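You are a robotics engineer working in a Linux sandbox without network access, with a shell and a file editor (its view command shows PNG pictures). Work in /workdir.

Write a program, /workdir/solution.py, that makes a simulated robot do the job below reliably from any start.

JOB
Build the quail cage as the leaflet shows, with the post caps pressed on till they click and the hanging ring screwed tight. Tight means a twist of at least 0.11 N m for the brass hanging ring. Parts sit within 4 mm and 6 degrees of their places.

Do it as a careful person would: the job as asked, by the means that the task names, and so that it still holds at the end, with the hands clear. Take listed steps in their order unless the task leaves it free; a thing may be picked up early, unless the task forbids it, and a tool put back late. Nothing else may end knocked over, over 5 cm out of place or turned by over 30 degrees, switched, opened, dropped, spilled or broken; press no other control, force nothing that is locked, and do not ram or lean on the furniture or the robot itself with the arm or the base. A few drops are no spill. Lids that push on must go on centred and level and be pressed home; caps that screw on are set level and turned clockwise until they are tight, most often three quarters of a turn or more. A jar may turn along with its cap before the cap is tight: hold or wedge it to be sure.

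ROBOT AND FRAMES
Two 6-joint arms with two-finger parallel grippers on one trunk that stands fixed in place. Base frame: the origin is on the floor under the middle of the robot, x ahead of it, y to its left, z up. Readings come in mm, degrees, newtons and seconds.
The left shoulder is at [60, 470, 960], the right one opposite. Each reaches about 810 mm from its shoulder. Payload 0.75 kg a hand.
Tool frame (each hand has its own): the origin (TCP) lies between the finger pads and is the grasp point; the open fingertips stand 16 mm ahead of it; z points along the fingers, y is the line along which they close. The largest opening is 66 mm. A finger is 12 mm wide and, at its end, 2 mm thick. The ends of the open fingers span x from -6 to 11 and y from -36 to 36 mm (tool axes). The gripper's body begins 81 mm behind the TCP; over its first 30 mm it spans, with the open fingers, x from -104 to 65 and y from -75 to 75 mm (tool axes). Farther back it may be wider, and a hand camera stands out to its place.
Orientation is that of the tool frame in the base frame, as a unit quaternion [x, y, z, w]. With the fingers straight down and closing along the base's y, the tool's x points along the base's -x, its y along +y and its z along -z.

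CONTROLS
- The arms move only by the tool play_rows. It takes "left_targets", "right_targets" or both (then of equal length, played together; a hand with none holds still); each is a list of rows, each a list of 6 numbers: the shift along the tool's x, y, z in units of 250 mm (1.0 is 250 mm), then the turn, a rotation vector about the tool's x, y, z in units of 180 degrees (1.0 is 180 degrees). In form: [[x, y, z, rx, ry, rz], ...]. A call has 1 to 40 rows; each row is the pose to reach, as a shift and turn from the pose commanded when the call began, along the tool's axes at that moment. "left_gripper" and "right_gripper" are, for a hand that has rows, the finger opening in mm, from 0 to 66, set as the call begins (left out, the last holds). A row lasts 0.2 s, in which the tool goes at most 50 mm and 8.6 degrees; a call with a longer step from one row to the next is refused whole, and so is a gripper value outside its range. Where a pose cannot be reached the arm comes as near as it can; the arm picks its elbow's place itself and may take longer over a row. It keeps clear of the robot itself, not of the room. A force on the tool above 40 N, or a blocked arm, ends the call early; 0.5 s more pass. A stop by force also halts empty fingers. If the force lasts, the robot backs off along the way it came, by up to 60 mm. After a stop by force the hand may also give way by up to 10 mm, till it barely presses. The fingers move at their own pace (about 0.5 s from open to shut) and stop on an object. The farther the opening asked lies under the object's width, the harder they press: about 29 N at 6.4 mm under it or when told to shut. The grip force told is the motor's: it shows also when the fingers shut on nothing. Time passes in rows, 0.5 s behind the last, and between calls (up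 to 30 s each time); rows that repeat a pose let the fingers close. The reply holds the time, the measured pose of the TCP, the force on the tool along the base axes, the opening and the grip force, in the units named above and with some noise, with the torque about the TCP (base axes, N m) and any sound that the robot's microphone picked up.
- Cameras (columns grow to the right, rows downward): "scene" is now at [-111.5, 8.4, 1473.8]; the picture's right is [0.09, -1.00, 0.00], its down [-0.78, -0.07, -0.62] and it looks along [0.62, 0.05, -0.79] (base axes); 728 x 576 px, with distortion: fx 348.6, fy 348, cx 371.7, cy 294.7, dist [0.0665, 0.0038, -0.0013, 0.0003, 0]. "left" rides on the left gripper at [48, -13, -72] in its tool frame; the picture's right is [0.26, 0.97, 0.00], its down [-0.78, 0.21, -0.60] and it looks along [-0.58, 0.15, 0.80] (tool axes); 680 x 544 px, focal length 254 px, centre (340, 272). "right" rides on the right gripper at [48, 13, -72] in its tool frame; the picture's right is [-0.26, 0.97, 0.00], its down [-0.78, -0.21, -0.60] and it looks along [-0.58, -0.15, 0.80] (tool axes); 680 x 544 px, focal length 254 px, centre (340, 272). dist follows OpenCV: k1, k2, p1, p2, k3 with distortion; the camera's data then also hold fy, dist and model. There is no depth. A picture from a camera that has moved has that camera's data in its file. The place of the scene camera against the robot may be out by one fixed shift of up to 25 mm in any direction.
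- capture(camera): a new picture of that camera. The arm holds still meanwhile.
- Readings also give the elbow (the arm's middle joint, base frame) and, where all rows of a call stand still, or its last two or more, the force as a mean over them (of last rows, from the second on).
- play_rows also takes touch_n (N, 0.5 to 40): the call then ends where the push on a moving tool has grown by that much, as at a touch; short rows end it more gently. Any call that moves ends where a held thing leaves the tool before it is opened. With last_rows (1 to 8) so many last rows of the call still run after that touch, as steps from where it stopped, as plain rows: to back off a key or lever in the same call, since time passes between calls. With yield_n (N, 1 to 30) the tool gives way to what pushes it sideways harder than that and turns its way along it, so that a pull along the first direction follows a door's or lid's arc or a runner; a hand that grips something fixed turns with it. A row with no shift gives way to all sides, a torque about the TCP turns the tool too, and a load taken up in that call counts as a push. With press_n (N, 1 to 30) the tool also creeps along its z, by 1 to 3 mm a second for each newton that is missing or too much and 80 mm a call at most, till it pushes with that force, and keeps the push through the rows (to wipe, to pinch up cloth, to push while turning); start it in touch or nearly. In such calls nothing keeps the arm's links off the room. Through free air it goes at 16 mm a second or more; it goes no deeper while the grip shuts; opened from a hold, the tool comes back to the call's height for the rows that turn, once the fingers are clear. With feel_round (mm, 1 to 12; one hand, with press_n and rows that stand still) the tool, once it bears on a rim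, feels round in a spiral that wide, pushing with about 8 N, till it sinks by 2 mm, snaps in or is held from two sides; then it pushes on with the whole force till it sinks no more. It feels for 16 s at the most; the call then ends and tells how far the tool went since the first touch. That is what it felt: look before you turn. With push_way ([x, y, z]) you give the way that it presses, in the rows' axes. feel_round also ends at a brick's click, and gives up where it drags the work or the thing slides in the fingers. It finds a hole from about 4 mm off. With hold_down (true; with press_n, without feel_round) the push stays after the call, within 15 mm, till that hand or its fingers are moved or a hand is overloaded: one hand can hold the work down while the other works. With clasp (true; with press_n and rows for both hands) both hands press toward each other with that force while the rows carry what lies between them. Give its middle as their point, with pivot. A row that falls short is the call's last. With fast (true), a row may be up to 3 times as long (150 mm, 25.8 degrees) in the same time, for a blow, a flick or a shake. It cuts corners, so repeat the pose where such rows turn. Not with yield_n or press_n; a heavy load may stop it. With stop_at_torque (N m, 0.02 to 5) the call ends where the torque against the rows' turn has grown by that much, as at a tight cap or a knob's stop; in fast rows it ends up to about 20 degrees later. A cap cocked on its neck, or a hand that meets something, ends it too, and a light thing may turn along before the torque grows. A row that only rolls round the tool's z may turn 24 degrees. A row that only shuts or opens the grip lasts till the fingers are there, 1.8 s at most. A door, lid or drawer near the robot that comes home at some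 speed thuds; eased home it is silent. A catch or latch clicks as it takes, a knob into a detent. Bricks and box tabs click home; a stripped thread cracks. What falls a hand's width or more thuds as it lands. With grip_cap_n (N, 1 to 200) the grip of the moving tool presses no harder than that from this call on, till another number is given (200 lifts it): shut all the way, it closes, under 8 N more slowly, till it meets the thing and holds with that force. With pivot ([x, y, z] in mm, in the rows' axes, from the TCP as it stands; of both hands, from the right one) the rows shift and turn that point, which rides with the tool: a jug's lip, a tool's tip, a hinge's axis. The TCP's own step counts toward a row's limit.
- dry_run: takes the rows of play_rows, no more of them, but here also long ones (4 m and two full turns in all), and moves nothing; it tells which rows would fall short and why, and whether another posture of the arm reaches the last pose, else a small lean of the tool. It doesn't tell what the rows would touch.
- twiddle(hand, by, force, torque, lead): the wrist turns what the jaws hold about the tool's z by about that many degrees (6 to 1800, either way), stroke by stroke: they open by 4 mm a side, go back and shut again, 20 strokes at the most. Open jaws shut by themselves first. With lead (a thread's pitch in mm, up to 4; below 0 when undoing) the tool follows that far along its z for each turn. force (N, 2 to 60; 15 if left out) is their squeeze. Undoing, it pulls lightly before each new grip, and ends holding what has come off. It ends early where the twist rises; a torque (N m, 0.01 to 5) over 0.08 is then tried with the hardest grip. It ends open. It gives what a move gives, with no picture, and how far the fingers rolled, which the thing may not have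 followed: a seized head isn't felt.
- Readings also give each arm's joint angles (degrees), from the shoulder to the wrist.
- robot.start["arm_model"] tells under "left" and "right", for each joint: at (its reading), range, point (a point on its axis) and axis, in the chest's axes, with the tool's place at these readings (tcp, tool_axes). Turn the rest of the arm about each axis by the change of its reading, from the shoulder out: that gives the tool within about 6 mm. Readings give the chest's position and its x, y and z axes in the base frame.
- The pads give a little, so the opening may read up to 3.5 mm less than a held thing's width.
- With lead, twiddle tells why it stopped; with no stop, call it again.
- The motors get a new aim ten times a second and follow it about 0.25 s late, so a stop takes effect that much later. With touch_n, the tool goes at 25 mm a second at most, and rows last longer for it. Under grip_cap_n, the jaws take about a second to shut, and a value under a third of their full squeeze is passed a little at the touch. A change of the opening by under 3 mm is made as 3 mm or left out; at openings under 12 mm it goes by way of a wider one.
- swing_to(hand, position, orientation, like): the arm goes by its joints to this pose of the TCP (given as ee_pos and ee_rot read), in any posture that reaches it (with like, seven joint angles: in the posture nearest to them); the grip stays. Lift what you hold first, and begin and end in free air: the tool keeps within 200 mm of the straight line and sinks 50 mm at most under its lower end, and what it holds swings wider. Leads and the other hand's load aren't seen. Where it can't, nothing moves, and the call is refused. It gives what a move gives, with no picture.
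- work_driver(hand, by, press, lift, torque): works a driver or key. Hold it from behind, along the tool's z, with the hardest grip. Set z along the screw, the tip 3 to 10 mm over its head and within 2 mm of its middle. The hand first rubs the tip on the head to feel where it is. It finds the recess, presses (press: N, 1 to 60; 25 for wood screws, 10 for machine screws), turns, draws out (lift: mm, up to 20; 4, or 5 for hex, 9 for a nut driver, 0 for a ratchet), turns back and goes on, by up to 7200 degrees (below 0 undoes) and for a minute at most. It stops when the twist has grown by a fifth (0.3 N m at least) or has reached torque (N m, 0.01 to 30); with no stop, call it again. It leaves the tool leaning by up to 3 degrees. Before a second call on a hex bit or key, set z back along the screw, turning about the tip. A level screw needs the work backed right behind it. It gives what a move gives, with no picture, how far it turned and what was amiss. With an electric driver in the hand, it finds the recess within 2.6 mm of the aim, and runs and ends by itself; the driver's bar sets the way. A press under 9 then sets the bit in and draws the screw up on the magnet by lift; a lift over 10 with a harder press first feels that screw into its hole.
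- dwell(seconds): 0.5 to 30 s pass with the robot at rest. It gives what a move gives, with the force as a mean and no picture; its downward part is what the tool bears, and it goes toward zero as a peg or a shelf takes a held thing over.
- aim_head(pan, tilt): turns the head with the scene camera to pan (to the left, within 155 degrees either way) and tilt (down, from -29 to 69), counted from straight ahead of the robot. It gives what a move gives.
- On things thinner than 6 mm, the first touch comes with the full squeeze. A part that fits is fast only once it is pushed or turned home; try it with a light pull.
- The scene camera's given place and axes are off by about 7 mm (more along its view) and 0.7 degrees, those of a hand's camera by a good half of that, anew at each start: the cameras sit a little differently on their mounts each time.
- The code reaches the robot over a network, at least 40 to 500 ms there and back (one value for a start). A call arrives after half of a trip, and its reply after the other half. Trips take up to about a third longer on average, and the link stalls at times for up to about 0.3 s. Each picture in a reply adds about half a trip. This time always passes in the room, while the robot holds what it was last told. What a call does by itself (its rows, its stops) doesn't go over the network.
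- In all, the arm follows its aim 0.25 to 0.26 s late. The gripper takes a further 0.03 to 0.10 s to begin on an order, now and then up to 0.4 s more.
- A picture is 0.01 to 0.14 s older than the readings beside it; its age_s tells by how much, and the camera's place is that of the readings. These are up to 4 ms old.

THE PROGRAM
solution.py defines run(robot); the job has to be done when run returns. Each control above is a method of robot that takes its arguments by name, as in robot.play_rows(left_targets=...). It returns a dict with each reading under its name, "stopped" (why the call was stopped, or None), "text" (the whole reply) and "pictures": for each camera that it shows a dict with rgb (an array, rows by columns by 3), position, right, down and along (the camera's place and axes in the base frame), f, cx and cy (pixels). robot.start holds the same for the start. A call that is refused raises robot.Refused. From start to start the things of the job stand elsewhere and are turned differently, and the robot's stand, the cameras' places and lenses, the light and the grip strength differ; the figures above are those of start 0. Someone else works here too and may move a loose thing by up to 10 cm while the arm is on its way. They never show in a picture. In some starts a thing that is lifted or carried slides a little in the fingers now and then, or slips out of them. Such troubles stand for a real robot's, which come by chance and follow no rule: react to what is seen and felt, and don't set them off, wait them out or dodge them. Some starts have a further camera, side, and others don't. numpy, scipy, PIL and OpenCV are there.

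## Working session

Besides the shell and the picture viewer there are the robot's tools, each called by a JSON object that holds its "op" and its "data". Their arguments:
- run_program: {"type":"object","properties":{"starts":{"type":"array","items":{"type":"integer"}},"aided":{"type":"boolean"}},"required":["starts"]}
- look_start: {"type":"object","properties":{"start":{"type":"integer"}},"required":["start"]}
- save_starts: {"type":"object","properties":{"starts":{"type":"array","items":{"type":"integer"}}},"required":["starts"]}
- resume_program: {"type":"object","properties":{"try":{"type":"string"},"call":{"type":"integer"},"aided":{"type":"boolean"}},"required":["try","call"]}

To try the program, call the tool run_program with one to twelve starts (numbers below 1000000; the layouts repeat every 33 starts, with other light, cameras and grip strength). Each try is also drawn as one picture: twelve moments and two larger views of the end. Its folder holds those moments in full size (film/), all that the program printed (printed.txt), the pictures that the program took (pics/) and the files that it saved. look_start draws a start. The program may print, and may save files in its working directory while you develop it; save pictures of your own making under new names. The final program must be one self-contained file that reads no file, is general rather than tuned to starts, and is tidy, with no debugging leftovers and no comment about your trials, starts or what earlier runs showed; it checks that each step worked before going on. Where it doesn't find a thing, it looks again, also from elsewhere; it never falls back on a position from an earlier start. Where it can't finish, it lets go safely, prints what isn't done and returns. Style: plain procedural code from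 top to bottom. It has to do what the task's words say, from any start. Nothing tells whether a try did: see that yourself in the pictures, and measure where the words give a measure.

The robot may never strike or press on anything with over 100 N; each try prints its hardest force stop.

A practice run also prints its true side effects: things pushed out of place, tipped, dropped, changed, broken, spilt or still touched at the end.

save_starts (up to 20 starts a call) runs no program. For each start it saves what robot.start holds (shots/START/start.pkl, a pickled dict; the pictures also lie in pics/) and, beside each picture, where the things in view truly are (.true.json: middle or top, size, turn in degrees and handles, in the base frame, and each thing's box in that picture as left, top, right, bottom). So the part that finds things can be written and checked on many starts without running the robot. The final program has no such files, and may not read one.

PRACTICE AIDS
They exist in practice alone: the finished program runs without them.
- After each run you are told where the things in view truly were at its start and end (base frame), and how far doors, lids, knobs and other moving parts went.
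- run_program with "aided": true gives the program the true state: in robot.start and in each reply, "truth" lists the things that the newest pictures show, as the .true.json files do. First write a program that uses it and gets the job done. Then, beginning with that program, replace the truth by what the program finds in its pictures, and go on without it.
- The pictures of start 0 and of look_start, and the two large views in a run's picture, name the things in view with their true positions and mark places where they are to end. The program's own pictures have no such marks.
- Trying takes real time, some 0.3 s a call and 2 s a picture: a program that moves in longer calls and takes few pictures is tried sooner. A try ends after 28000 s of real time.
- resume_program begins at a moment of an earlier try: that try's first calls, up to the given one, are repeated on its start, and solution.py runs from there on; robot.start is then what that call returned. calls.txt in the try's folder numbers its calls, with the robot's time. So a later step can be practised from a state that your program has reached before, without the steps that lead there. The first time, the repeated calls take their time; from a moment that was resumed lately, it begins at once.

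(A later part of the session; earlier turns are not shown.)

{"op": "run_program", "data": {"starts": [34,36,38,41,43,44,46,49,50,52]}}

```text
start 34: the program ran to its end; ended at 40 s after 19 calls; force stops 0; side effects: none; picture: runs/019_start34/film.png
truly, at the start (base frame, mm): cage floor middle [585.0, -26.0, 748.0], turned 90.0 degrees; yellow seed cup middle [334.0, 18.0, 749.0], turned -21.0 degrees; blue grit cup middle [431.0, 8.0, 749.0], turned 43.0 degrees; white sand dish middle [326.0, -189.0, 749.0], turned -24.0 degrees; grooved corner post middle [445.0, -240.0, 828.0], turned -90.0 degrees; grooved corner post middle [510.0, -240.0, 828.0], turned -90.0 degrees; grooved corner post middle [575.0, -240.0, 828.0], turned -90.0 degrees; grooved corner post middle [640.0, -240.0, 828.0], turned -90.0 degrees; red feeding gate middle [410.0, 200.0, 762.0], turned -90.0 degrees; teal cage door middle [470.0, 200.0, 785.0], turned -90.0 degrees; barred wall panel middle [530.0, 200.0, 808.0], turned -90.0 degrees; barred wall panel middle [590.0, 200.0, 808.0], turned -90.0 degrees; barred wall panel middle [650.0, 200.0, 808.0], turned -90.0 degrees; domed cage roof middle [550.0, -472.0, 775.0], turned 76.0 degrees; brass post cap middle [413.0, -160.0, 744.0], turned 33.0 degrees; brass post cap middle [371.0, -373.0, 744.0], turned -67.0 degrees
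truly, at the end (base frame, mm): cage floor middle [585.0, -26.0, 748.0], turned 90.0 degrees; yellow seed cup middle [334.0, 18.0, 749.0], turned -21.0 degrees; blue grit cup middle [431.0, 8.0, 749.0], turned 43.0 degrees; white sand dish middle [326.0, -189.0, 749.0], turned -24.0 degrees; grooved corner post middle [445.0, -240.0, 828.0], turned -90.0 degrees; grooved corner post middle [510.0, -240.0, 828.0], turned -90.0 degrees; grooved corner post middle [575.0, -240.0, 828.0], turned -90.0 degrees; grooved corner post middle [640.0, -240.0, 828.0], turned -90.0 degrees; red feeding gate middle [410.0, 200.0, 762.0], turned -90.0 degrees; teal cage door middle [470.0, 200.0, 785.0], turned -90.0 degrees; barred wall panel middle [530.0, 200.0, 808.0], turned -90.0 degrees; barred wall panel middle [590.0, 200.0, 808.0], turned -90.0 degrees; barred wall panel middle [650.0, 200.0, 808.0], turned -90.0 degrees; domed cage roof middle [550.0, -472.0, 775.0], turned 76.0 degrees; brass post cap middle [413.0, -160.0, 744.0], turned 33.0 degrees; brass post cap middle [371.0, -373.0, 744.0], turned -67.0 degrees
[19] FINISHED

start 36: the program ran to its end; ended at 40 s after 19 calls; force stops 0; side effects: none; picture: runs/019_start36/film.png
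truly, at the start (base frame, mm): cage floor middle [515.0, 16.0, 748.0], turned -82.0 degrees; yellow seed cup middle [292.0, -135.0, 749.0], turned 46.0 degrees; blue grit cup middle [336.0, 111.0, 749.0], turned -127.0 degrees; white sand dish middle [342.0, -261.0, 749.0], turned -26.0 degrees; grooved corner post middle [395.0, -190.0, 828.0], turned -90.0 degrees; grooved corner post middle [460.0, -190.0, 828.0], turned -90.0 degrees; grooved corner post middle [525.0, -190.0, 828.0], turned -90.0 degrees; grooved corner post middle [590.0, -190.0, 828.0], turned -90.0 degrees; red feeding gate middle [360.0, 250.0, 762.0], turned -90.0 degrees; teal cage door middle [420.0, 250.0, 785.0], turned -90.0 degrees; barred wall panel middle [480.0, 250.0, 808.0], turned -90.0 degrees; barred wall panel middle [540.0, 250.0, 808.0], turned -90.0 degrees; barred wall panel middle [600.0, 250.0, 808.0], turned -90.0 degrees; domed cage roof middle [627.0, -439.0, 775.0], turned 48.0 degrees; brass post cap middle [442.0, -515.0, 744.0], turned 164.0 degrees; brass post cap middle [308.0, -57.0, 744.0], turned -90.0 degrees
truly, at the end (base frame, mm): cage floor middle [515.0, 16.0, 748.0], turned -82.0 degrees; yellow seed cup middle [292.0, -135.0, 749.0], turned 46.0 degrees; blue grit cup middle [336.0, 111.0, 749.0], turned -127.0 degrees; white sand dish middle [342.0, -261.0, 749.0], turned -26.0 degrees; grooved corner post middle [395.0, -190.0, 828.0], turned -90.0 degrees; grooved corner post middle [460.0, -190.0, 828.0], turned -90.0 degrees; grooved corner post middle [525.0, -190.0, 828.0], turned -90.0 degrees; grooved corner post middle [590.0, -190.0, 828.0], turned -90.0 degrees; red feeding gate middle [360.0, 250.0, 762.0], turned -90.0 degrees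; teal cage door middle [420.0, 250.0, 785.0], turned -90.0 degrees; barred wall panel middle [480.0, 250.0, 808.0], turned -90.0 degrees; barred wall panel middle [540.0, 250.0, 808.0], turned -90.0 degrees; barred wall panel middle [600.0, 250.0, 808.0], turned -90.0 degrees; domed cage roof middle [627.0, -439.0, 775.0], turned 48.0 degrees; brass post cap middle [442.0, -515.0, 744.0], turned 164.0 degrees; brass post cap middle [308.0, -57.0, 744.0], turned -90.0 degrees
[19] FINISHED

start 38: the program ran to its end; ended at 43 s after 19 calls; force stops 0; side effects: none; picture: runs/019_start38/film.png
truly, at the start (base frame, mm): cage floor middle [544.0, 98.0, 748.0], turned 60.0 degrees; yellow seed cup middle [331.0, -195.0, 749.0], turned -29.0 degrees; blue grit cup middle [292.0, 203.0, 749.0], turned 55.0 degrees; white sand dish middle [327.0, 43.0, 749.0], turned 130.0 degrees; grooved corner post middle [395.0, -90.0, 828.0], turned -90.0 degrees; grooved corner post middle [460.0, -90.0, 828.0], turned -90.0 degrees; grooved corner post middle [525.0, -90.0, 828.0], turned -90.0 degrees; grooved corner post middle [590.0, -90.0, 828.0], turned -90.0 degrees; red feeding gate middle [360.0, 350.0, 762.0], turned -90.0 degrees; teal cage door middle [420.0, 350.0, 785.0], turned -90.0 degrees; barred wall panel middle [480.0, 350.0, 808.0], turned -90.0 degrees; barred wall panel middle [540.0, 350.0, 808.0], turned -90.0 degrees; barred wall panel middle [600.0, 350.0, 808.0], turned -90.0 degrees; domed cage roof middle [547.0, -357.0, 775.0], turned 50.0 degrees; brass post cap middle [281.0, -31.0, 744.0], turned -73.0 degrees; brass post cap middle [360.0, -294.0, 744.0], turned -112.0 degrees
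truly, at the end (base frame, mm): cage floor middle [544.0, 98.0, 748.0], turned 60.0 degrees; yellow seed cup middle [331.0, -195.0, 749.0], turned -29.0 degrees; blue grit cup middle [292.0, 203.0, 749.0], turned 55.0 degrees; white sand dish middle [327.0, 43.0, 749.0], turned 130.0 degrees; grooved corner post middle [395.0, -90.0, 828.0], turned -90.0 degrees; grooved corner post middle [460.0, -90.0, 828.0], turned -90.0 degrees; grooved corner post middle [525.0, -90.0, 828.0], turned -90.0 degrees; grooved corner post middle [590.0, -90.0, 828.0], turned -90.0 degrees; red feeding gate middle [360.0, 350.0, 762.0], turned -90.0 degrees; teal cage door middle [420.0, 350.0, 785.0], turned -90.0 degrees; barred wall panel middle [480.0, 350.0, 808.0], turned -90.0 degrees; barred wall panel middle [540.0, 350.0, 808.0], turned -90.0 degrees; barred wall panel middle [600.0, 350.0, 808.0], turned -90.0 degrees; domed cage roof middle [547.0, -357.0, 775.0], turned 50.0 degrees; brass post cap middle [281.0, -31.0, 744.0], turned -73.0 degrees; brass post cap middle [360.0, -294.0, 744.0], turned -112.0 degrees
[19] FINISHED

start 41: the program ran to its end; ended at 49 s after 17 calls; force stops 0; side effects: none; picture: runs/019_start41/film.png
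truly, at the start (base frame, mm): cage floor middle [587.0, 157.0, 748.0], turned 24.0 degrees; yellow seed cup middle [342.0, 380.0, 749.0], turned -122.0 degrees; blue grit cup middle [392.0, 176.0, 749.0], turned 151.0 degrees; white sand dish middle [385.0, 99.0, 749.0], turned 10.0 degrees; grooved corner post middle [445.0, -40.0, 828.0], turned -90.0 degrees; grooved corner post middle [510.0, -40.0, 828.0], turned -90.0 degrees; grooved corner post middle [575.0, -40.0, 828.0], turned -90.0 degrees; grooved corner post middle [640.0, -40.0, 828.0], turned -90.0 degrees; red feeding gate middle [410.0, 400.0, 762.0], turned -90.0 degrees; teal cage door middle [470.0, 400.0, 785.0], turned -90.0 degrees; barred wall panel middle [530.0, 400.0, 808.0], turned -90.0 degrees; barred wall panel middle [590.0, 400.0, 808.0], turned -90.0 degrees; barred wall panel middle [650.0, 400.0, 808.0], turned -90.0 degrees; domed cage roof middle [581.0, -268.0, 775.0], turned -136.0 degrees; brass post cap middle [324.0, -149.0, 744.0], turned -106.0 degrees; brass post cap middle [388.0, -114.0, 744.0], turned 17.0 degrees
truly, at the end (base frame, mm): cage floor middle [587.0, 157.0, 748.0], turned 24.0 degrees; yellow seed cup middle [342.0, 380.0, 749.0], turned -122.0 degrees; blue grit cup middle [392.0, 176.0, 749.0], turned 151.0 degrees; white sand dish middle [385.0, 99.0, 749.0], turned 10.0 degrees; grooved corner post middle [445.0, -40.0, 828.0], turned -90.0 degrees; grooved corner post middle [510.0, -40.0, 828.0], turned -90.0 degrees; grooved corner post middle [575.0, -40.0, 828.0], turned -90.0 degrees; grooved corner post middle [640.0, -40.0, 828.0], turned -90.0 degrees; red feeding gate middle [410.0, 400.0, 762.0], turned -90.0 degrees; teal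 cage door middle [470.0, 400.0, 785.0], turned -90.0 degrees; barred wall panel middle [530.0, 400.0, 808.0], turned -90.0 degrees; barred wall panel middle [590.0, 400.0, 808.0], turned -90.0 degrees; barred wall panel middle [650.0, 400.0, 808.0], turned -90.0 degrees; domed cage roof middle [581.0, -268.0, 775.0], turned -136.0 degrees; brass post cap middle [324.0, -149.0, 744.0], turned -106.0 degrees; brass post cap middle [388.0, -114.0, 744.0], turned 17.0 degrees
[17] FINISHED

start 43: the program ran to its end; ended at 55 s after 20 calls; force stops 0; side effects: none; picture: runs/019_start43/film.png
truly, at the start (base frame, mm): cage floor middle [598.0, 154.0, 748.0], turned -21.0 degrees; yellow seed cup middle [371.0, 215.0, 749.0], turned 89.0 degrees; blue grit cup middle [369.0, 25.0, 749.0], turned 157.0 degrees; white sand dish middle [307.0, 119.0, 749.0], turned -29.0 degrees; grooved corner post middle [445.0, -40.0, 828.0], turned -90.0 degrees; grooved corner post middle [510.0, -40.0, 828.0], turned -90.0 degrees; grooved corner post middle [575.0, -40.0, 828.0], turned -90.0 degrees; grooved corner post middle [640.0, -40.0, 828.0], turned -90.0 degrees; red feeding gate middle [410.0, 400.0, 762.0], turned -90.0 degrees; teal cage door middle [470.0, 400.0, 785.0], turned -90.0 degrees; barred wall panel middle [530.0, 400.0, 808.0], turned -90.0 degrees; barred wall panel middle [590.0, 400.0, 808.0], turned -90.0 degrees; barred wall panel middle [650.0, 400.0, 808.0], turned -90.0 degrees; domed cage roof middle [714.0, -214.0, 775.0], turned -50.0 degrees; brass post cap middle [402.0, -117.0, 744.0], turned -69.0 degrees; brass post cap middle [456.0, -203.0, 744.0], turned -82.0 degrees
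truly, at the end (base frame, mm): cage floor middle [598.0, 154.0, 748.0], turned -21.0 degrees; yellow seed cup middle [371.0, 215.0, 749.0], turned 89.0 degrees; blue grit cup middle [369.0, 25.0, 749.0], turned 157.0 degrees; white sand dish middle [307.0, 119.0, 749.0], turned -29.0 degrees; grooved corner post middle [445.0, -40.0, 828.0], turned -90.0 degrees; grooved corner post middle [510.0, -40.0, 828.0], turned -90.0 degrees; grooved corner post middle [575.0, -40.0, 828.0], turned -90.0 degrees; grooved corner post middle [640.0, -40.0, 828.0], turned -90.0 degrees; red feeding gate middle [410.0, 400.0, 762.0], turned -90.0 degrees; teal cage door middle [470.0, 400.0, 785.0], turned -90.0 degrees; barred wall panel middle [530.0, 400.0, 808.0], turned -90.0 degrees; barred wall panel middle [590.0, 400.0, 808.0], turned -90.0 degrees; barred wall panel middle [650.0, 400.0, 808.0], turned -90.0 degrees; domed cage roof middle [714.0, -214.0, 775.0], turned -50.0 degrees; brass post cap middle [402.0, -117.0, 744.0], turned -69.0 degrees; brass post cap middle [456.0, -203.0, 744.0], turned -82.0 degrees
[20] FINISHED

start 44: the program ran to its end; ended at 68 s after 28 calls; force stops 0; side effects: none; picture: runs/019_start44/film.png
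truly, at the start (base frame, mm): cage floor middle [556.0, 118.0, 748.0], turned 159.0 degrees; yellow seed cup middle [343.0, 162.0, 749.0], turned 95.0 degrees; blue grit cup middle [331.0, 261.0, 749.0], turned -122.0 degrees; white sand dish middle [308.0, 21.0, 749.0], turned -17.0 degrees; grooved corner post middle [395.0, -40.0, 828.0], turned -90.0 degrees; grooved corner post middle [460.0, -40.0, 828.0], turned -90.0 degrees; grooved corner post middle [525.0, -40.0, 828.0], turned -90.0 degrees; grooved corner post middle [590.0, -40.0, 828.0], turned -90.0 degrees; red feeding gate middle [360.0, 400.0, 762.0], turned -90.0 degrees; teal cage door middle [420.0, 400.0, 785.0], turned -90.0 degrees; barred wall panel middle [480.0, 400.0, 808.0], turned -90.0 degrees; barred wall panel middle [540.0, 400.0, 808.0], turned -90.0 degrees; barred wall panel middle [600.0, 400.0, 808.0], turned -90.0 degrees; domed cage roof middle [582.0, -239.0, 775.0], turned -86.0 degrees; brass post cap middle [676.0, -87.0, 744.0], turned 117.0 degrees; brass post cap middle [359.0, -273.0, 744.0], turned -106.0 degrees
truly, at the end (base frame, mm): cage floor middle [556.0, 118.0, 748.0], turned 159.0 degrees; yellow seed cup middle [343.0, 162.0, 749.0], turned 95.0 degrees; blue grit cup middle [331.0, 261.0, 749.0], turned -122.0 degrees; white sand dish middle [308.0, 21.0, 749.0], turned -17.0 degrees; grooved corner post middle [395.0, -40.0, 828.0], turned -90.0 degrees; grooved corner post middle [460.0, -40.0, 828.0], turned -90.0 degrees; grooved corner post middle [525.0, -40.0, 828.0], turned -90.0 degrees; grooved corner post middle [590.0, -40.0, 828.0], turned -90.0 degrees; red feeding gate middle [360.0, 400.0, 762.0], turned -90.0 degrees; teal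 cage door middle [420.0, 400.0, 785.0], turned -90.0 degrees; barred wall panel middle [480.0, 400.0, 808.0], turned -90.0 degrees; barred wall panel middle [540.0, 400.0, 808.0], turned -90.0 degrees; barred wall panel middle [600.0, 400.0, 808.0], turned -90.0 degrees; domed cage roof middle [582.0, -239.0, 775.0], turned -86.0 degrees; brass post cap middle [676.0, -87.0, 744.0], turned 117.0 degrees; brass post cap middle [359.0, -273.0, 744.0], turned -106.0 degrees
[28] FINISHED

start 46: the program ran to its end; ended at 48 s after 20 calls; force stops 0; side effects: none; picture: runs/019_start46/film.png
truly, at the start (base frame, mm): cage floor middle [559.0, 28.0, 748.0], turned -123.0 degrees; yellow seed cup middle [286.0, 60.0, 749.0], turned -38.0 degrees; blue grit cup middle [341.0, 148.0, 749.0], turned -71.0 degrees; white sand dish middle [356.0, -47.0, 749.0], turned 54.0 degrees; grooved corner post middle [395.0, -140.0, 828.0], turned -90.0 degrees; grooved corner post middle [460.0, -140.0, 828.0], turned -90.0 degrees; grooved corner post middle [525.0, -140.0, 828.0], turned -90.0 degrees; grooved corner post middle [590.0, -140.0, 828.0], turned -90.0 degrees; red feeding gate middle [360.0, 300.0, 762.0], turned -90.0 degrees; teal cage door middle [420.0, 300.0, 785.0], turned -90.0 degrees; barred wall panel middle [480.0, 300.0, 808.0], turned -90.0 degrees; barred wall panel middle [540.0, 300.0, 808.0], turned -90.0 degrees; barred wall panel middle [600.0, 300.0, 808.0], turned -90.0 degrees; domed cage roof middle [562.0, -341.0, 775.0], turned -88.0 degrees; brass post cap middle [326.0, -357.0, 744.0], turned 16.0 degrees; brass post cap middle [302.0, -168.0, 744.0], turned 47.0 degrees
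truly, at the end (base frame, mm): cage floor middle [559.0, 28.0, 748.0], turned -123.0 degrees; yellow seed cup middle [286.0, 60.0, 749.0], turned -38.0 degrees; blue grit cup middle [341.0, 148.0, 749.0], turned -71.0 degrees; white sand dish middle [356.0, -47.0, 749.0], turned 54.0 degrees; grooved corner post middle [395.0, -140.0, 828.0], turned -90.0 degrees; grooved corner post middle [460.0, -140.0, 828.0], turned -90.0 degrees; grooved corner post middle [525.0, -140.0, 828.0], turned -90.0 degrees; grooved corner post middle [590.0, -140.0, 828.0], turned -90.0 degrees; red feeding gate middle [360.0, 300.0, 762.0], turned -90.0 degrees; teal cage door middle [420.0, 300.0, 785.0], turned -90.0 degrees; barred wall panel middle [480.0, 300.0, 808.0], turned -90.0 degrees; barred wall panel middle [540.0, 300.0, 808.0], turned -90.0 degrees; barred wall panel middle [600.0, 300.0, 808.0], turned -90.0 degrees; domed cage roof middle [562.0, -341.0, 775.0], turned -88.0 degrees; brass post cap middle [326.0, -357.0, 744.0], turned 16.0 degrees; brass post cap middle [302.0, -168.0, 744.0], turned 47.0 degrees
[20] FINISHED

start 49: the program ran to its end; ended at 35 s after 17 calls; force stops 0; side effects: none; picture: runs/019_start49/film.png
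truly, at the start (base frame, mm): cage floor middle [544.0, -16.0, 748.0], turned 5.0 degrees; yellow seed cup middle [375.0, 71.0, 749.0], turned -20.0 degrees; blue grit cup middle [305.0, 21.0, 749.0], turned 4.0 degrees; white sand dish middle [296.0, -78.0, 749.0], turned -102.0 degrees; grooved corner post middle [395.0, -190.0, 828.0], turned -90.0 degrees; grooved corner post middle [460.0, -190.0, 828.0], turned -90.0 degrees; grooved corner post middle [525.0, -190.0, 828.0], turned -90.0 degrees; grooved corner post middle [590.0, -190.0, 828.0], turned -90.0 degrees; red feeding gate middle [360.0, 250.0, 762.0], turned -90.0 degrees; teal cage door middle [420.0, 250.0, 785.0], turned -90.0 degrees; barred wall panel middle [480.0, 250.0, 808.0], turned -90.0 degrees; barred wall panel middle [540.0, 250.0, 808.0], turned -90.0 degrees; barred wall panel middle [600.0, 250.0, 808.0], turned -90.0 degrees; domed cage roof middle [602.0, -423.0, 775.0], turned -166.0 degrees; brass post cap middle [369.0, -282.0, 744.0], turned 51.0 degrees; brass post cap middle [337.0, -450.0, 744.0], turned 178.0 degrees
truly, at the end (base frame, mm): cage floor middle [544.0, -16.0, 748.0], turned 5.0 degrees; yellow seed cup middle [375.0, 71.0, 749.0], turned -20.0 degrees; blue grit cup middle [305.0, 21.0, 749.0], turned 4.0 degrees; white sand dish middle [296.0, -78.0, 749.0], turned -102.0 degrees; grooved corner post middle [395.0, -190.0, 828.0], turned -90.0 degrees; grooved corner post middle [460.0, -190.0, 828.0], turned -90.0 degrees; grooved corner post middle [525.0, -190.0, 828.0], turned -90.0 degrees; grooved corner post middle [590.0, -190.0, 828.0], turned -90.0 degrees; red feeding gate middle [360.0, 250.0, 762.0], turned -90.0 degrees; teal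 cage door middle [420.0, 250.0, 785.0], turned -90.0 degrees; barred wall panel middle [480.0, 250.0, 808.0], turned -90.0 degrees; barred wall panel middle [540.0, 250.0, 808.0], turned -90.0 degrees; barred wall panel middle [600.0, 250.0, 808.0], turned -90.0 degrees; domed cage roof middle [602.0, -423.0, 775.0], turned -166.0 degrees; brass post cap middle [369.0, -282.0, 744.0], turned 51.0 degrees; brass post cap middle [337.0, -450.0, 744.0], turned 178.0 degrees
[17] FINISHED

start 50: the program ran to its end; ended at 36 s after 18 calls; force stops 0; side effects: none; picture: runs/019_start50/film.png
truly, at the start (base frame, mm): cage floor middle [550.0, 97.0, 748.0], turned 148.0 degrees; yellow seed cup middle [343.0, 221.0, 749.0], turned 22.0 degrees; blue grit cup middle [370.0, 497.0, 749.0], turned -82.0 degrees; white sand dish middle [328.0, 56.0, 749.0], turned 94.0 degrees; grooved corner post middle [395.0, -90.0, 828.0], turned -90.0 degrees; grooved corner post middle [460.0, -90.0, 828.0], turned -90.0 degrees; grooved corner post middle [525.0, -90.0, 828.0], turned -90.0 degrees; grooved corner post middle [590.0, -90.0, 828.0], turned -90.0 degrees; red feeding gate middle [360.0, 350.0, 762.0], turned -90.0 degrees; teal cage door middle [420.0, 350.0, 785.0], turned -90.0 degrees; barred wall panel middle [480.0, 350.0, 808.0], turned -90.0 degrees; barred wall panel middle [540.0, 350.0, 808.0], turned -90.0 degrees; barred wall panel middle [600.0, 350.0, 808.0], turned -90.0 degrees; domed cage roof middle [473.0, -324.0, 775.0], turned 167.0 degrees; brass post cap middle [492.0, -161.0, 744.0], turned 135.0 degrees; brass post cap middle [346.0, -142.0, 744.0], turned 68.0 degrees
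truly, at the end (base frame, mm): cage floor middle [550.0, 97.0, 748.0], turned 148.0 degrees; yellow seed cup middle [343.0, 221.0, 749.0], turned 22.0 degrees; blue grit cup middle [370.0, 497.0, 749.0], turned -82.0 degrees; white sand dish middle [328.0, 56.0, 749.0], turned 94.0 degrees; grooved corner post middle [395.0, -90.0, 828.0], turned -90.0 degrees; grooved corner post middle [460.0, -90.0, 828.0], turned -90.0 degrees; grooved corner post middle [525.0, -90.0, 828.0], turned -90.0 degrees; grooved corner post middle [590.0, -90.0, 828.0], turned -90.0 degrees; red feeding gate middle [360.0, 350.0, 762.0], turned -90.0 degrees; teal cage door middle [420.0, 350.0, 785.0], turned -90.0 degrees; barred wall panel middle [480.0, 350.0, 808.0], turned -90.0 degrees; barred wall panel middle [540.0, 350.0, 808.0], turned -90.0 degrees; barred wall panel middle [600.0, 350.0, 808.0], turned -90.0 degrees; domed cage roof middle [473.0, -324.0, 775.0], turned 167.0 degrees; brass post cap middle [492.0, -161.0, 744.0], turned 135.0 degrees; brass post cap middle [346.0, -142.0, 744.0], turned 68.0 degrees
[18] FINISHED

start 52: the program ran to its end; ended at 38 s after 19 calls; force stops 0; side effects: none; picture: runs/019_start52/film.png
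truly, at the start (base frame, mm): cage floor middle [535.0, 48.0, 748.0], turned 36.0 degrees; yellow seed cup middle [309.0, 115.0, 749.0], turned -117.0 degrees; blue grit cup middle [280.0, 193.0, 749.0], turned -27.0 degrees; white sand dish middle [295.0, -44.0, 749.0], turned -38.0 degrees; grooved corner post middle [395.0, -140.0, 828.0], turned -90.0 degrees; grooved corner post middle [460.0, -140.0, 828.0], turned -90.0 degrees; grooved corner post middle [525.0, -140.0, 828.0], turned -90.0 degrees; grooved corner post middle [590.0, -140.0, 828.0], turned -90.0 degrees; red feeding gate middle [360.0, 300.0, 762.0], turned -90.0 degrees; teal cage door middle [420.0, 300.0, 785.0], turned -90.0 degrees; barred wall panel middle [480.0, 300.0, 808.0], turned -90.0 degrees; barred wall panel middle [540.0, 300.0, 808.0], turned -90.0 degrees; barred wall panel middle [600.0, 300.0, 808.0], turned -90.0 degrees; domed cage roof middle [575.0, -378.0, 775.0], turned 93.0 degrees; brass post cap middle [408.0, -269.0, 744.0], turned 9.0 degrees; brass post cap middle [277.0, -254.0, 744.0], turned 47.0 degrees
truly, at the end (base frame, mm): cage floor middle [535.0, 48.0, 748.0], turned 36.0 degrees; yellow seed cup middle [309.0, 115.0, 749.0], turned -117.0 degrees; blue grit cup middle [280.0, 193.0, 749.0], turned -27.0 degrees; white sand dish middle [295.0, -44.0, 749.0], turned -38.0 degrees; grooved corner post middle [395.0, -140.0, 828.0], turned -90.0 degrees; grooved corner post middle [460.0, -140.0, 828.0], turned -90.0 degrees; grooved corner post middle [525.0, -140.0, 828.0], turned -90.0 degrees; grooved corner post middle [590.0, -140.0, 828.0], turned -90.0 degrees; red feeding gate middle [360.0, 300.0, 762.0], turned -90.0 degrees;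 teal cage door middle [420.0, 300.0, 785.0], turned -90.0 degrees; barred wall panel middle [480.0, 300.0, 808.0], turned -90.0 degrees; barred wall panel middle [540.0, 300.0, 808.0], turned -90.0 degrees; barred wall panel middle [600.0, 300.0, 808.0], turned -90.0 degrees; domed cage roof middle [575.0, -378.0, 775.0], turned 93.0 degrees; brass post cap middle [408.0, -269.0, 744.0], turned 9.0 degrees; brass post cap middle [277.0, -254.0, 744.0], turned 47.0 degrees
[19] FINISHED
```

{"op": "run_program", "data": {"starts": [53,56,57,59,60,61,62,63,65]}}

```text
start 53: the program ran to its end; ended at 46 s after 18 calls; force stops 0; side effects: none; picture: runs/020_start53/film.png
truly, at the start (base frame, mm): cage floor middle [602.0, 113.0, 748.0], turned 179.0 degrees; yellow seed cup middle [360.0, 126.0, 749.0], turned -93.0 degrees; blue grit cup middle [321.0, 325.0, 749.0], turned -93.0 degrees; white sand dish middle [362.0, -37.0, 749.0], turned 77.0 degrees; grooved corner post middle [445.0, -40.0, 828.0], turned -90.0 degrees; grooved corner post middle [510.0, -40.0, 828.0], turned -90.0 degrees; grooved corner post middle [575.0, -40.0, 828.0], turned -90.0 degrees; grooved corner post middle [640.0, -40.0, 828.0], turned -90.0 degrees; red feeding gate middle [410.0, 400.0, 762.0], turned -90.0 degrees; teal cage door middle [470.0, 400.0, 785.0], turned -90.0 degrees; barred wall panel middle [530.0, 400.0, 808.0], turned -90.0 degrees; barred wall panel middle [590.0, 400.0, 808.0], turned -90.0 degrees; barred wall panel middle [650.0, 400.0, 808.0], turned -90.0 degrees; domed cage roof middle [623.0, -260.0, 775.0], turned 11.0 degrees; brass post cap middle [352.0, -390.0, 744.0], turned 83.0 degrees; brass post cap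 middle [397.0, 59.0, 744.0], turned -160.0 degrees
truly, at the end (base frame, mm): cage floor middle [602.0, 113.0, 748.0], turned 179.0 degrees; yellow seed cup middle [360.0, 126.0, 749.0], turned -93.0 degrees; blue grit cup middle [321.0, 325.0, 749.0], turned -93.0 degrees; white sand dish middle [362.0, -37.0, 749.0], turned 77.0 degrees; grooved corner post middle [445.0, -40.0, 828.0], turned -90.0 degrees; grooved corner post middle [510.0, -40.0, 828.0], turned -90.0 degrees; grooved corner post middle [575.0, -40.0, 828.0], turned -90.0 degrees; grooved corner post middle [640.0, -40.0, 828.0], turned -90.0 degrees; red feeding gate middle [410.0, 400.0, 762.0], turned -90.0 degrees; teal cage door middle [470.0, 400.0, 785.0], turned -90.0 degrees; barred wall panel middle [530.0, 400.0, 808.0], turned -90.0 degrees; barred wall panel middle [590.0, 400.0, 808.0], turned -90.0 degrees; barred wall panel middle [650.0, 400.0, 808.0], turned -90.0 degrees; domed cage roof middle [623.0, -260.0, 775.0], turned 11.0 degrees; brass post cap middle [352.0, -390.0, 744.0], turned 83.0 degrees; brass post cap middle [397.0, 59.0, 744.0], turned -160.0 degrees
[18] FINISHED

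start 56: the program ran to its end; ended at 47 s after 19 calls; force stops 0; side effects: none; picture: runs/020_start56/film.png
truly, at the start (base frame, mm): cage floor middle [532.0, 102.0, 748.0], turned 99.0 degrees; yellow seed cup middle [357.0, 134.0, 749.0], turned -100.0 degrees; blue grit cup middle [288.0, 330.0, 749.0], turned 125.0 degrees; white sand dish middle [294.0, -22.0, 749.0], turned -165.0 degrees; grooved corner post middle [395.0, -90.0, 828.0], turned -90.0 degrees; grooved corner post middle [460.0, -90.0, 828.0], turned -90.0 degrees; grooved corner post middle [525.0, -90.0, 828.0], turned -90.0 degrees; grooved corner post middle [590.0, -90.0, 828.0], turned -90.0 degrees; red feeding gate middle [360.0, 350.0, 762.0], turned -90.0 degrees; teal cage door middle [420.0, 350.0, 785.0], turned -90.0 degrees; barred wall panel middle [480.0, 350.0, 808.0], turned -90.0 degrees; barred wall panel middle [540.0, 350.0, 808.0], turned -90.0 degrees; barred wall panel middle [600.0, 350.0, 808.0], turned -90.0 degrees; domed cage roof middle [593.0, -268.0, 775.0], turned -55.0 degrees; brass post cap middle [279.0, -113.0, 744.0], turned -60.0 degrees; brass post cap middle [278.0, 91.0, 744.0], turned 63.0 degrees
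truly, at the end (base frame, mm): cage floor middle [532.0, 102.0, 748.0], turned 99.0 degrees; yellow seed cup middle [357.0, 134.0, 749.0], turned -100.0 degrees; blue grit cup middle [288.0, 330.0, 749.0], turned 125.0 degrees; white sand dish middle [294.0, -22.0, 749.0], turned -165.0 degrees; grooved corner post middle [395.0, -90.0, 828.0], turned -90.0 degrees; grooved corner post middle [460.0, -90.0, 828.0], turned -90.0 degrees; grooved corner post middle [525.0, -90.0, 828.0], turned -90.0 degrees; grooved corner post middle [590.0, -90.0, 828.0], turned -90.0 degrees; red feeding gate middle [360.0, 350.0, 762.0], turned -90.0 degrees; teal cage door middle [420.0, 350.0, 785.0], turned -90.0 degrees; barred wall panel middle [480.0, 350.0, 808.0], turned -90.0 degrees; barred wall panel middle [540.0, 350.0, 808.0], turned -90.0 degrees; barred wall panel middle [600.0, 350.0, 808.0], turned -90.0 degrees; domed cage roof middle [593.0, -268.0, 775.0], turned -55.0 degrees; brass post cap middle [279.0, -113.0, 744.0], turned -60.0 degrees; brass post cap middle [278.0, 91.0, 744.0], turned 63.0 degrees
[19] FINISHED

start 57: the program ran to its end; ended at 41 s after 20 calls; force stops 0; side effects: none; picture: runs/020_start57/film.png
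truly, at the start (base frame, mm): cage floor middle [588.0, 107.0, 748.0], turned -77.0 degrees; yellow seed cup middle [401.0, 89.0, 749.0], turned 60.0 degrees; blue grit cup middle [322.0, 55.0, 749.0], turned -161.0 degrees; white sand dish middle [351.0, -136.0, 749.0], turned -41.0 degrees; grooved corner post middle [445.0, -90.0, 828.0], turned -90.0 degrees; grooved corner post middle [510.0, -90.0, 828.0], turned -90.0 degrees; grooved corner post middle [575.0, -90.0, 828.0], turned -90.0 degrees; grooved corner post middle [640.0, -90.0, 828.0], turned -90.0 degrees; red feeding gate middle [410.0, 350.0, 762.0], turned -90.0 degrees; teal cage door middle [470.0, 350.0, 785.0], turned -90.0 degrees; barred wall panel middle [530.0, 350.0, 808.0], turned -90.0 degrees; barred wall panel middle [590.0, 350.0, 808.0], turned -90.0 degrees; barred wall panel middle [650.0, 350.0, 808.0], turned -90.0 degrees; domed cage roof middle [691.0, -307.0, 775.0], turned -60.0 degrees; brass post cap middle [403.0, 218.0, 744.0], turned 148.0 degrees; brass post cap middle [353.0, -324.0, 744.0], turned -113.0 degrees
truly, at the end (base frame, mm): cage floor middle [588.0, 107.0, 748.0], turned -77.0 degrees; yellow seed cup middle [401.0, 89.0, 749.0], turned 60.0 degrees; blue grit cup middle [322.0, 55.0, 749.0], turned -161.0 degrees; white sand dish middle [351.0, -136.0, 749.0], turned -41.0 degrees; grooved corner post middle [445.0, -90.0, 828.0], turned -90.0 degrees; grooved corner post middle [510.0, -90.0, 828.0], turned -90.0 degrees; grooved corner post middle [575.0, -90.0, 828.0], turned -90.0 degrees; grooved corner post middle [640.0, -90.0, 828.0], turned -90.0 degrees; red feeding gate middle [410.0, 350.0, 762.0], turned -90.0 degrees; teal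 cage door middle [470.0, 350.0, 785.0], turned -90.0 degrees; barred wall panel middle [530.0, 350.0, 808.0], turned -90.0 degrees; barred wall panel middle [590.0, 350.0, 808.0], turned -90.0 degrees; barred wall panel middle [650.0, 350.0, 808.0], turned -90.0 degrees; domed cage roof middle [691.0, -307.0, 775.0], turned -60.0 degrees; brass post cap middle [403.0, 218.0, 744.0], turned 148.0 degrees; brass post cap middle [353.0, -324.0, 744.0], turned -113.0 degrees
[20] FINISHED

start 59: the program ran to its end; ended at 37 s after 17 calls; force stops 0; side effects: none; picture: runs/020_start59/film.png
truly, at the start (base frame, mm): cage floor middle [537.0, 64.0, 748.0], turned -10.0 degrees; yellow seed cup middle [350.0, -9.0, 749.0], turned 80.0 degrees; blue grit cup middle [665.0, 231.0, 749.0], turned 126.0 degrees; white sand dish middle [310.0, 245.0, 749.0], turned -5.0 degrees; grooved corner post middle [395.0, -90.0, 828.0], turned -90.0 degrees; grooved corner post middle [460.0, -90.0, 828.0], turned -90.0 degrees; grooved corner post middle [525.0, -90.0, 828.0], turned -90.0 degrees; grooved corner post middle [590.0, -90.0, 828.0], turned -90.0 degrees; red feeding gate middle [360.0, 350.0, 762.0], turned -90.0 degrees; teal cage door middle [420.0, 350.0, 785.0], turned -90.0 degrees; barred wall panel middle [480.0, 350.0, 808.0], turned -90.0 degrees; barred wall panel middle [540.0, 350.0, 808.0], turned -90.0 degrees; barred wall panel middle [600.0, 350.0, 808.0], turned -90.0 degrees; domed cage roof middle [587.0, -317.0, 775.0], turned -127.0 degrees; brass post cap middle [352.0, 161.0, 744.0], turned -149.0 degrees; brass post cap middle [270.0, -204.0, 744.0], turned -122.0 degrees
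truly, at the end (base frame, mm): cage floor middle [537.0, 64.0, 748.0], turned -10.0 degrees; yellow seed cup middle [350.0, -9.0, 749.0], turned 80.0 degrees; blue grit cup middle [665.0, 231.0, 749.0], turned 126.0 degrees; white sand dish middle [310.0, 245.0, 749.0], turned -5.0 degrees; grooved corner post middle [395.0, -90.0, 828.0], turned -90.0 degrees; grooved corner post middle [460.0, -90.0, 828.0], turned -90.0 degrees; grooved corner post middle [525.0, -90.0, 828.0], turned -90.0 degrees; grooved corner post middle [590.0, -90.0, 828.0], turned -90.0 degrees; red feeding gate middle [360.0, 350.0, 762.0], turned -90.0 degrees; teal cage door middle [420.0, 350.0, 785.0], turned -90.0 degrees; barred wall panel middle [480.0, 350.0, 808.0], turned -90.0 degrees; barred wall panel middle [540.0, 350.0, 808.0], turned -90.0 degrees; barred wall panel middle [600.0, 350.0, 808.0], turned -90.0 degrees; domed cage roof middle [587.0, -317.0, 775.0], turned -127.0 degrees; brass post cap middle [352.0, 161.0, 744.0], turned -149.0 degrees; brass post cap middle [270.0, -204.0, 744.0], turned -122.0 degrees
[17] FINISHED

start 60: the program ran to its end; ended at 40 s after 20 calls; force stops 0; side effects: none; picture: runs/020_start60/film.png
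truly, at the start (base frame, mm): cage floor middle [553.0, 92.0, 748.0], turned 34.0 degrees; yellow seed cup middle [344.0, -149.0, 749.0], turned 26.0 degrees; blue grit cup middle [278.0, 373.0, 749.0], turned 45.0 degrees; white sand dish middle [335.0, 165.0, 749.0], turned -159.0 degrees; grooved corner post middle [395.0, -90.0, 828.0], turned -90.0 degrees; grooved corner post middle [460.0, -90.0, 828.0], turned -90.0 degrees; grooved corner post middle [525.0, -90.0, 828.0], turned -90.0 degrees; grooved corner post middle [590.0, -90.0, 828.0], turned -90.0 degrees; red feeding gate middle [360.0, 350.0, 762.0], turned -90.0 degrees; teal cage door middle [420.0, 350.0, 785.0], turned -90.0 degrees; barred wall panel middle [480.0, 350.0, 808.0], turned -90.0 degrees; barred wall panel middle [540.0, 350.0, 808.0], turned -90.0 degrees; barred wall panel middle [600.0, 350.0, 808.0], turned -90.0 degrees; domed cage roof middle [564.0, -254.0, 775.0], turned 2.0 degrees; brass post cap middle [340.0, -462.0, 744.0], turned -68.0 degrees; brass post cap middle [313.0, -344.0, 744.0], turned -23.0 degrees
truly, at the end (base frame, mm): cage floor middle [553.0, 92.0, 748.0], turned 34.0 degrees; yellow seed cup middle [344.0, -149.0, 749.0], turned 26.0 degrees; blue grit cup middle [278.0, 373.0, 749.0], turned 45.0 degrees; white sand dish middle [335.0, 165.0, 749.0], turned -159.0 degrees; grooved corner post middle [395.0, -90.0, 828.0], turned -90.0 degrees; grooved corner post middle [460.0, -90.0, 828.0], turned -90.0 degrees; grooved corner post middle [525.0, -90.0, 828.0], turned -90.0 degrees; grooved corner post middle [590.0, -90.0, 828.0], turned -90.0 degrees; red feeding gate middle [360.0, 350.0, 762.0], turned -90.0 degrees; teal cage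 door middle [420.0, 350.0, 785.0], turned -90.0 degrees; barred wall panel middle [480.0, 350.0, 808.0], turned -90.0 degrees; barred wall panel middle [540.0, 350.0, 808.0], turned -90.0 degrees; barred wall panel middle [600.0, 350.0, 808.0], turned -90.0 degrees; domed cage roof middle [564.0, -254.0, 775.0], turned 2.0 degrees; brass post cap middle [340.0, -462.0, 744.0], turned -68.0 degrees; brass post cap middle [313.0, -344.0, 744.0], turned -23.0 degrees
[20] FINISHED

start 61: the program ran to its end; ended at 38 s after 18 calls; force stops 0; side effects: none; picture: runs/020_start61/film.png
truly, at the start (base frame, mm): cage floor middle [542.0, 83.0, 748.0], turned 50.0 degrees; yellow seed cup middle [298.0, 194.0, 749.0], turned 21.0 degrees; blue grit cup middle [289.0, 433.0, 749.0], turned -48.0 degrees; white sand dish middle [297.0, 51.0, 749.0], turned 146.0 degrees; grooved corner post middle [395.0, -90.0, 828.0], turned -90.0 degrees; grooved corner post middle [460.0, -90.0, 828.0], turned -90.0 degrees; grooved corner post middle [525.0, -90.0, 828.0], turned -90.0 degrees; grooved corner post middle [590.0, -90.0, 828.0], turned -90.0 degrees; red feeding gate middle [360.0, 350.0, 762.0], turned -90.0 degrees; teal cage door middle [420.0, 350.0, 785.0], turned -90.0 degrees; barred wall panel middle [480.0, 350.0, 808.0], turned -90.0 degrees; barred wall panel middle [540.0, 350.0, 808.0], turned -90.0 degrees; barred wall panel middle [600.0, 350.0, 808.0], turned -90.0 degrees; domed cage roof middle [653.0, -254.0, 775.0], turned -82.0 degrees; brass post cap middle [419.0, -337.0, 744.0], turned -18.0 degrees; brass post cap middle [368.0, -374.0, 744.0], turned -77.0 degrees
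truly, at the end (base frame, mm): cage floor middle [542.0, 83.0, 748.0], turned 50.0 degrees; yellow seed cup middle [298.0, 194.0, 749.0], turned 21.0 degrees; blue grit cup middle [289.0, 433.0, 749.0], turned -48.0 degrees; white sand dish middle [297.0, 51.0, 749.0], turned 146.0 degrees; grooved corner post middle [395.0, -90.0, 828.0], turned -90.0 degrees; grooved corner post middle [460.0, -90.0, 828.0], turned -90.0 degrees; grooved corner post middle [525.0, -90.0, 828.0], turned -90.0 degrees; grooved corner post middle [590.0, -90.0, 828.0], turned -90.0 degrees; red feeding gate middle [360.0, 350.0, 762.0], turned -90.0 degrees; teal cage door middle [420.0, 350.0, 785.0], turned -90.0 degrees; barred wall panel middle [480.0, 350.0, 808.0], turned -90.0 degrees; barred wall panel middle [540.0, 350.0, 808.0], turned -90.0 degrees; barred wall panel middle [600.0, 350.0, 808.0], turned -90.0 degrees; domed cage roof middle [653.0, -254.0, 775.0], turned -82.0 degrees; brass post cap middle [419.0, -337.0, 744.0], turned -18.0 degrees; brass post cap middle [368.0, -374.0, 744.0], turned -77.0 degrees
[18] FINISHED

start 62: the program ran to its end; ended at 37 s after 18 calls; force stops 0; side effects: none; picture: runs/020_start62/film.png
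truly, at the start (base frame, mm): cage floor middle [488.0, 20.0, 748.0], turned -76.0 degrees; yellow seed cup middle [379.0, -398.0, 749.0], turned 135.0 degrees; blue grit cup middle [294.0, -195.0, 749.0], turned 158.0 degrees; white sand dish middle [314.0, -53.0, 749.0], turned -98.0 degrees; grooved corner post middle [395.0, -190.0, 828.0], turned -90.0 degrees; grooved corner post middle [460.0, -190.0, 828.0], turned -90.0 degrees; grooved corner post middle [525.0, -190.0, 828.0], turned -90.0 degrees; grooved corner post middle [590.0, -190.0, 828.0], turned -90.0 degrees; red feeding gate middle [360.0, 250.0, 762.0], turned -90.0 degrees; teal cage door middle [420.0, 250.0, 785.0], turned -90.0 degrees; barred wall panel middle [480.0, 250.0, 808.0], turned -90.0 degrees; barred wall panel middle [540.0, 250.0, 808.0], turned -90.0 degrees; barred wall panel middle [600.0, 250.0, 808.0], turned -90.0 degrees; domed cage roof middle [595.0, -424.0, 775.0], turned -101.0 degrees; brass post cap middle [362.0, -141.0, 744.0], turned 101.0 degrees; brass post cap middle [612.0, -136.0, 744.0], turned -156.0 degrees
truly, at the end (base frame, mm): cage floor middle [488.0, 20.0, 748.0], turned -76.0 degrees; yellow seed cup middle [379.0, -398.0, 749.0], turned 135.0 degrees; blue grit cup middle [294.0, -195.0, 749.0], turned 158.0 degrees; white sand dish middle [314.0, -53.0, 749.0], turned -98.0 degrees; grooved corner post middle [395.0, -190.0, 828.0], turned -90.0 degrees; grooved corner post middle [460.0, -190.0, 828.0], turned -90.0 degrees; grooved corner post middle [525.0, -190.0, 828.0], turned -90.0 degrees; grooved corner post middle [590.0, -190.0, 828.0], turned -90.0 degrees; red feeding gate middle [360.0, 250.0, 762.0], turned -90.0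 degrees; teal cage door middle [420.0, 250.0, 785.0], turned -90.0 degrees; barred wall panel middle [480.0, 250.0, 808.0], turned -90.0 degrees; barred wall panel middle [540.0, 250.0, 808.0], turned -90.0 degrees; barred wall panel middle [600.0, 250.0, 808.0], turned -90.0 degrees; domed cage roof middle [595.0, -424.0, 775.0], turned -101.0 degrees; brass post cap middle [362.0, -141.0, 744.0], turned 101.0 degrees; brass post cap middle [612.0, -136.0, 744.0], turned -156.0 degrees
[18] FINISHED

start 63: the program ran to its end; ended at 45 s after 17 calls; force stops 0; side effects: none; picture: runs/020_start63/film.png
truly, at the start (base frame, mm): cage floor middle [478.0, 97.0, 748.0], turned 98.0 degrees; yellow seed cup middle [303.0, 196.0, 749.0], turned 146.0 degrees; blue grit cup middle [306.0, -147.0, 749.0], turned -124.0 degrees; white sand dish middle [310.0, 15.0, 749.0], turned -79.0 degrees; grooved corner post middle [395.0, -90.0, 828.0], turned -90.0 degrees; grooved corner post middle [460.0, -90.0, 828.0], turned -90.0 degrees; grooved corner post middle [525.0, -90.0, 828.0], turned -90.0 degrees; grooved corner post middle [590.0, -90.0, 828.0], turned -90.0 degrees; red feeding gate middle [360.0, 350.0, 762.0], turned -90.0 degrees; teal cage door middle [420.0, 350.0, 785.0], turned -90.0 degrees; barred wall panel middle [480.0, 350.0, 808.0], turned -90.0 degrees; barred wall panel middle [540.0, 350.0, 808.0], turned -90.0 degrees; barred wall panel middle [600.0, 350.0, 808.0], turned -90.0 degrees; domed cage roof middle [561.0, -325.0, 775.0], turned 163.0 degrees; brass post cap middle [462.0, -143.0, 744.0], turned 170.0 degrees; brass post cap middle [318.0, -262.0, 744.0], turned 142.0 degrees
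truly, at the end (base frame, mm): cage floor middle [478.0, 97.0, 748.0], turned 98.0 degrees; yellow seed cup middle [303.0, 196.0, 749.0], turned 146.0 degrees; blue grit cup middle [306.0, -147.0, 749.0], turned -124.0 degrees; white sand dish middle [310.0, 15.0, 749.0], turned -79.0 degrees; grooved corner post middle [395.0, -90.0, 828.0], turned -90.0 degrees; grooved corner post middle [460.0, -90.0, 828.0], turned -90.0 degrees; grooved corner post middle [525.0, -90.0, 828.0], turned -90.0 degrees; grooved corner post middle [590.0, -90.0, 828.0], turned -90.0 degrees; red feeding gate middle [360.0, 350.0, 762.0], turned -90.0 degrees; teal cage door middle [420.0, 350.0, 785.0], turned -90.0 degrees; barred wall panel middle [480.0, 350.0, 808.0], turned -90.0 degrees; barred wall panel middle [540.0, 350.0, 808.0], turned -90.0 degrees; barred wall panel middle [600.0, 350.0, 808.0], turned -90.0 degrees; domed cage roof middle [561.0, -325.0, 775.0], turned 163.0 degrees; brass post cap middle [462.0, -143.0, 744.0], turned 170.0 degrees; brass post cap middle [318.0, -262.0, 744.0], turned 142.0 degrees
[17] FINISHED

start 65: the program ran to its end; ended at 41 s after 19 calls; force stops 0; side effects: none; picture: runs/020_start65/film.png
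truly, at the start (base frame, mm): cage floor middle [544.0, 131.0, 748.0], turned -176.0 degrees; yellow seed cup middle [455.0, -26.0, 749.0], turned 106.0 degrees; blue grit cup middle [285.0, 362.0, 749.0], turned -1.0 degrees; white sand dish middle [325.0, 127.0, 749.0], turned 39.0 degrees; grooved corner post middle [395.0, -90.0, 828.0], turned -90.0 degrees; grooved corner post middle [460.0, -90.0, 828.0], turned -90.0 degrees; grooved corner post middle [525.0, -90.0, 828.0], turned -90.0 degrees; grooved corner post middle [590.0, -90.0, 828.0], turned -90.0 degrees; red feeding gate middle [360.0, 350.0, 762.0], turned -90.0 degrees; teal cage door middle [420.0, 350.0, 785.0], turned -90.0 degrees; barred wall panel middle [480.0, 350.0, 808.0], turned -90.0 degrees; barred wall panel middle [540.0, 350.0, 808.0], turned -90.0 degrees; barred wall panel middle [600.0, 350.0, 808.0], turned -90.0 degrees; domed cage roof middle [545.0, -357.0, 775.0], turned 64.0 degrees; brass post cap middle [369.0, -18.0, 744.0], turned -170.0 degrees; brass post cap middle [430.0, -150.0, 744.0], turned 158.0 degrees
truly, at the end (base frame, mm): cage floor middle [544.0, 131.0, 748.0], turned -176.0 degrees; yellow seed cup middle [455.0, -26.0, 749.0], turned 106.0 degrees; blue grit cup middle [285.0, 362.0, 749.0], turned -1.0 degrees; white sand dish middle [325.0, 127.0, 749.0], turned 39.0 degrees; grooved corner post middle [395.0, -90.0, 828.0], turned -90.0 degrees; grooved corner post middle [460.0, -90.0, 828.0], turned -90.0 degrees; grooved corner post middle [525.0, -90.0, 828.0], turned -90.0 degrees; grooved corner post middle [590.0, -90.0, 828.0], turned -90.0 degrees; red feeding gate middle [360.0, 350.0, 762.0], turned -90.0 degrees; teal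 cage door middle [420.0, 350.0, 785.0], turned -90.0 degrees; barred wall panel middle [480.0, 350.0, 808.0], turned -90.0 degrees; barred wall panel middle [540.0, 350.0, 808.0], turned -90.0 degrees; barred wall panel middle [600.0, 350.0, 808.0], turned -90.0 degrees; domed cage roof middle [545.0, -357.0, 775.0], turned 64.0 degrees; brass post cap middle [369.0, -18.0, 744.0], turned -170.0 degrees; brass post cap middle [430.0, -150.0, 744.0], turned 158.0 degrees
[19] FINISHED
```

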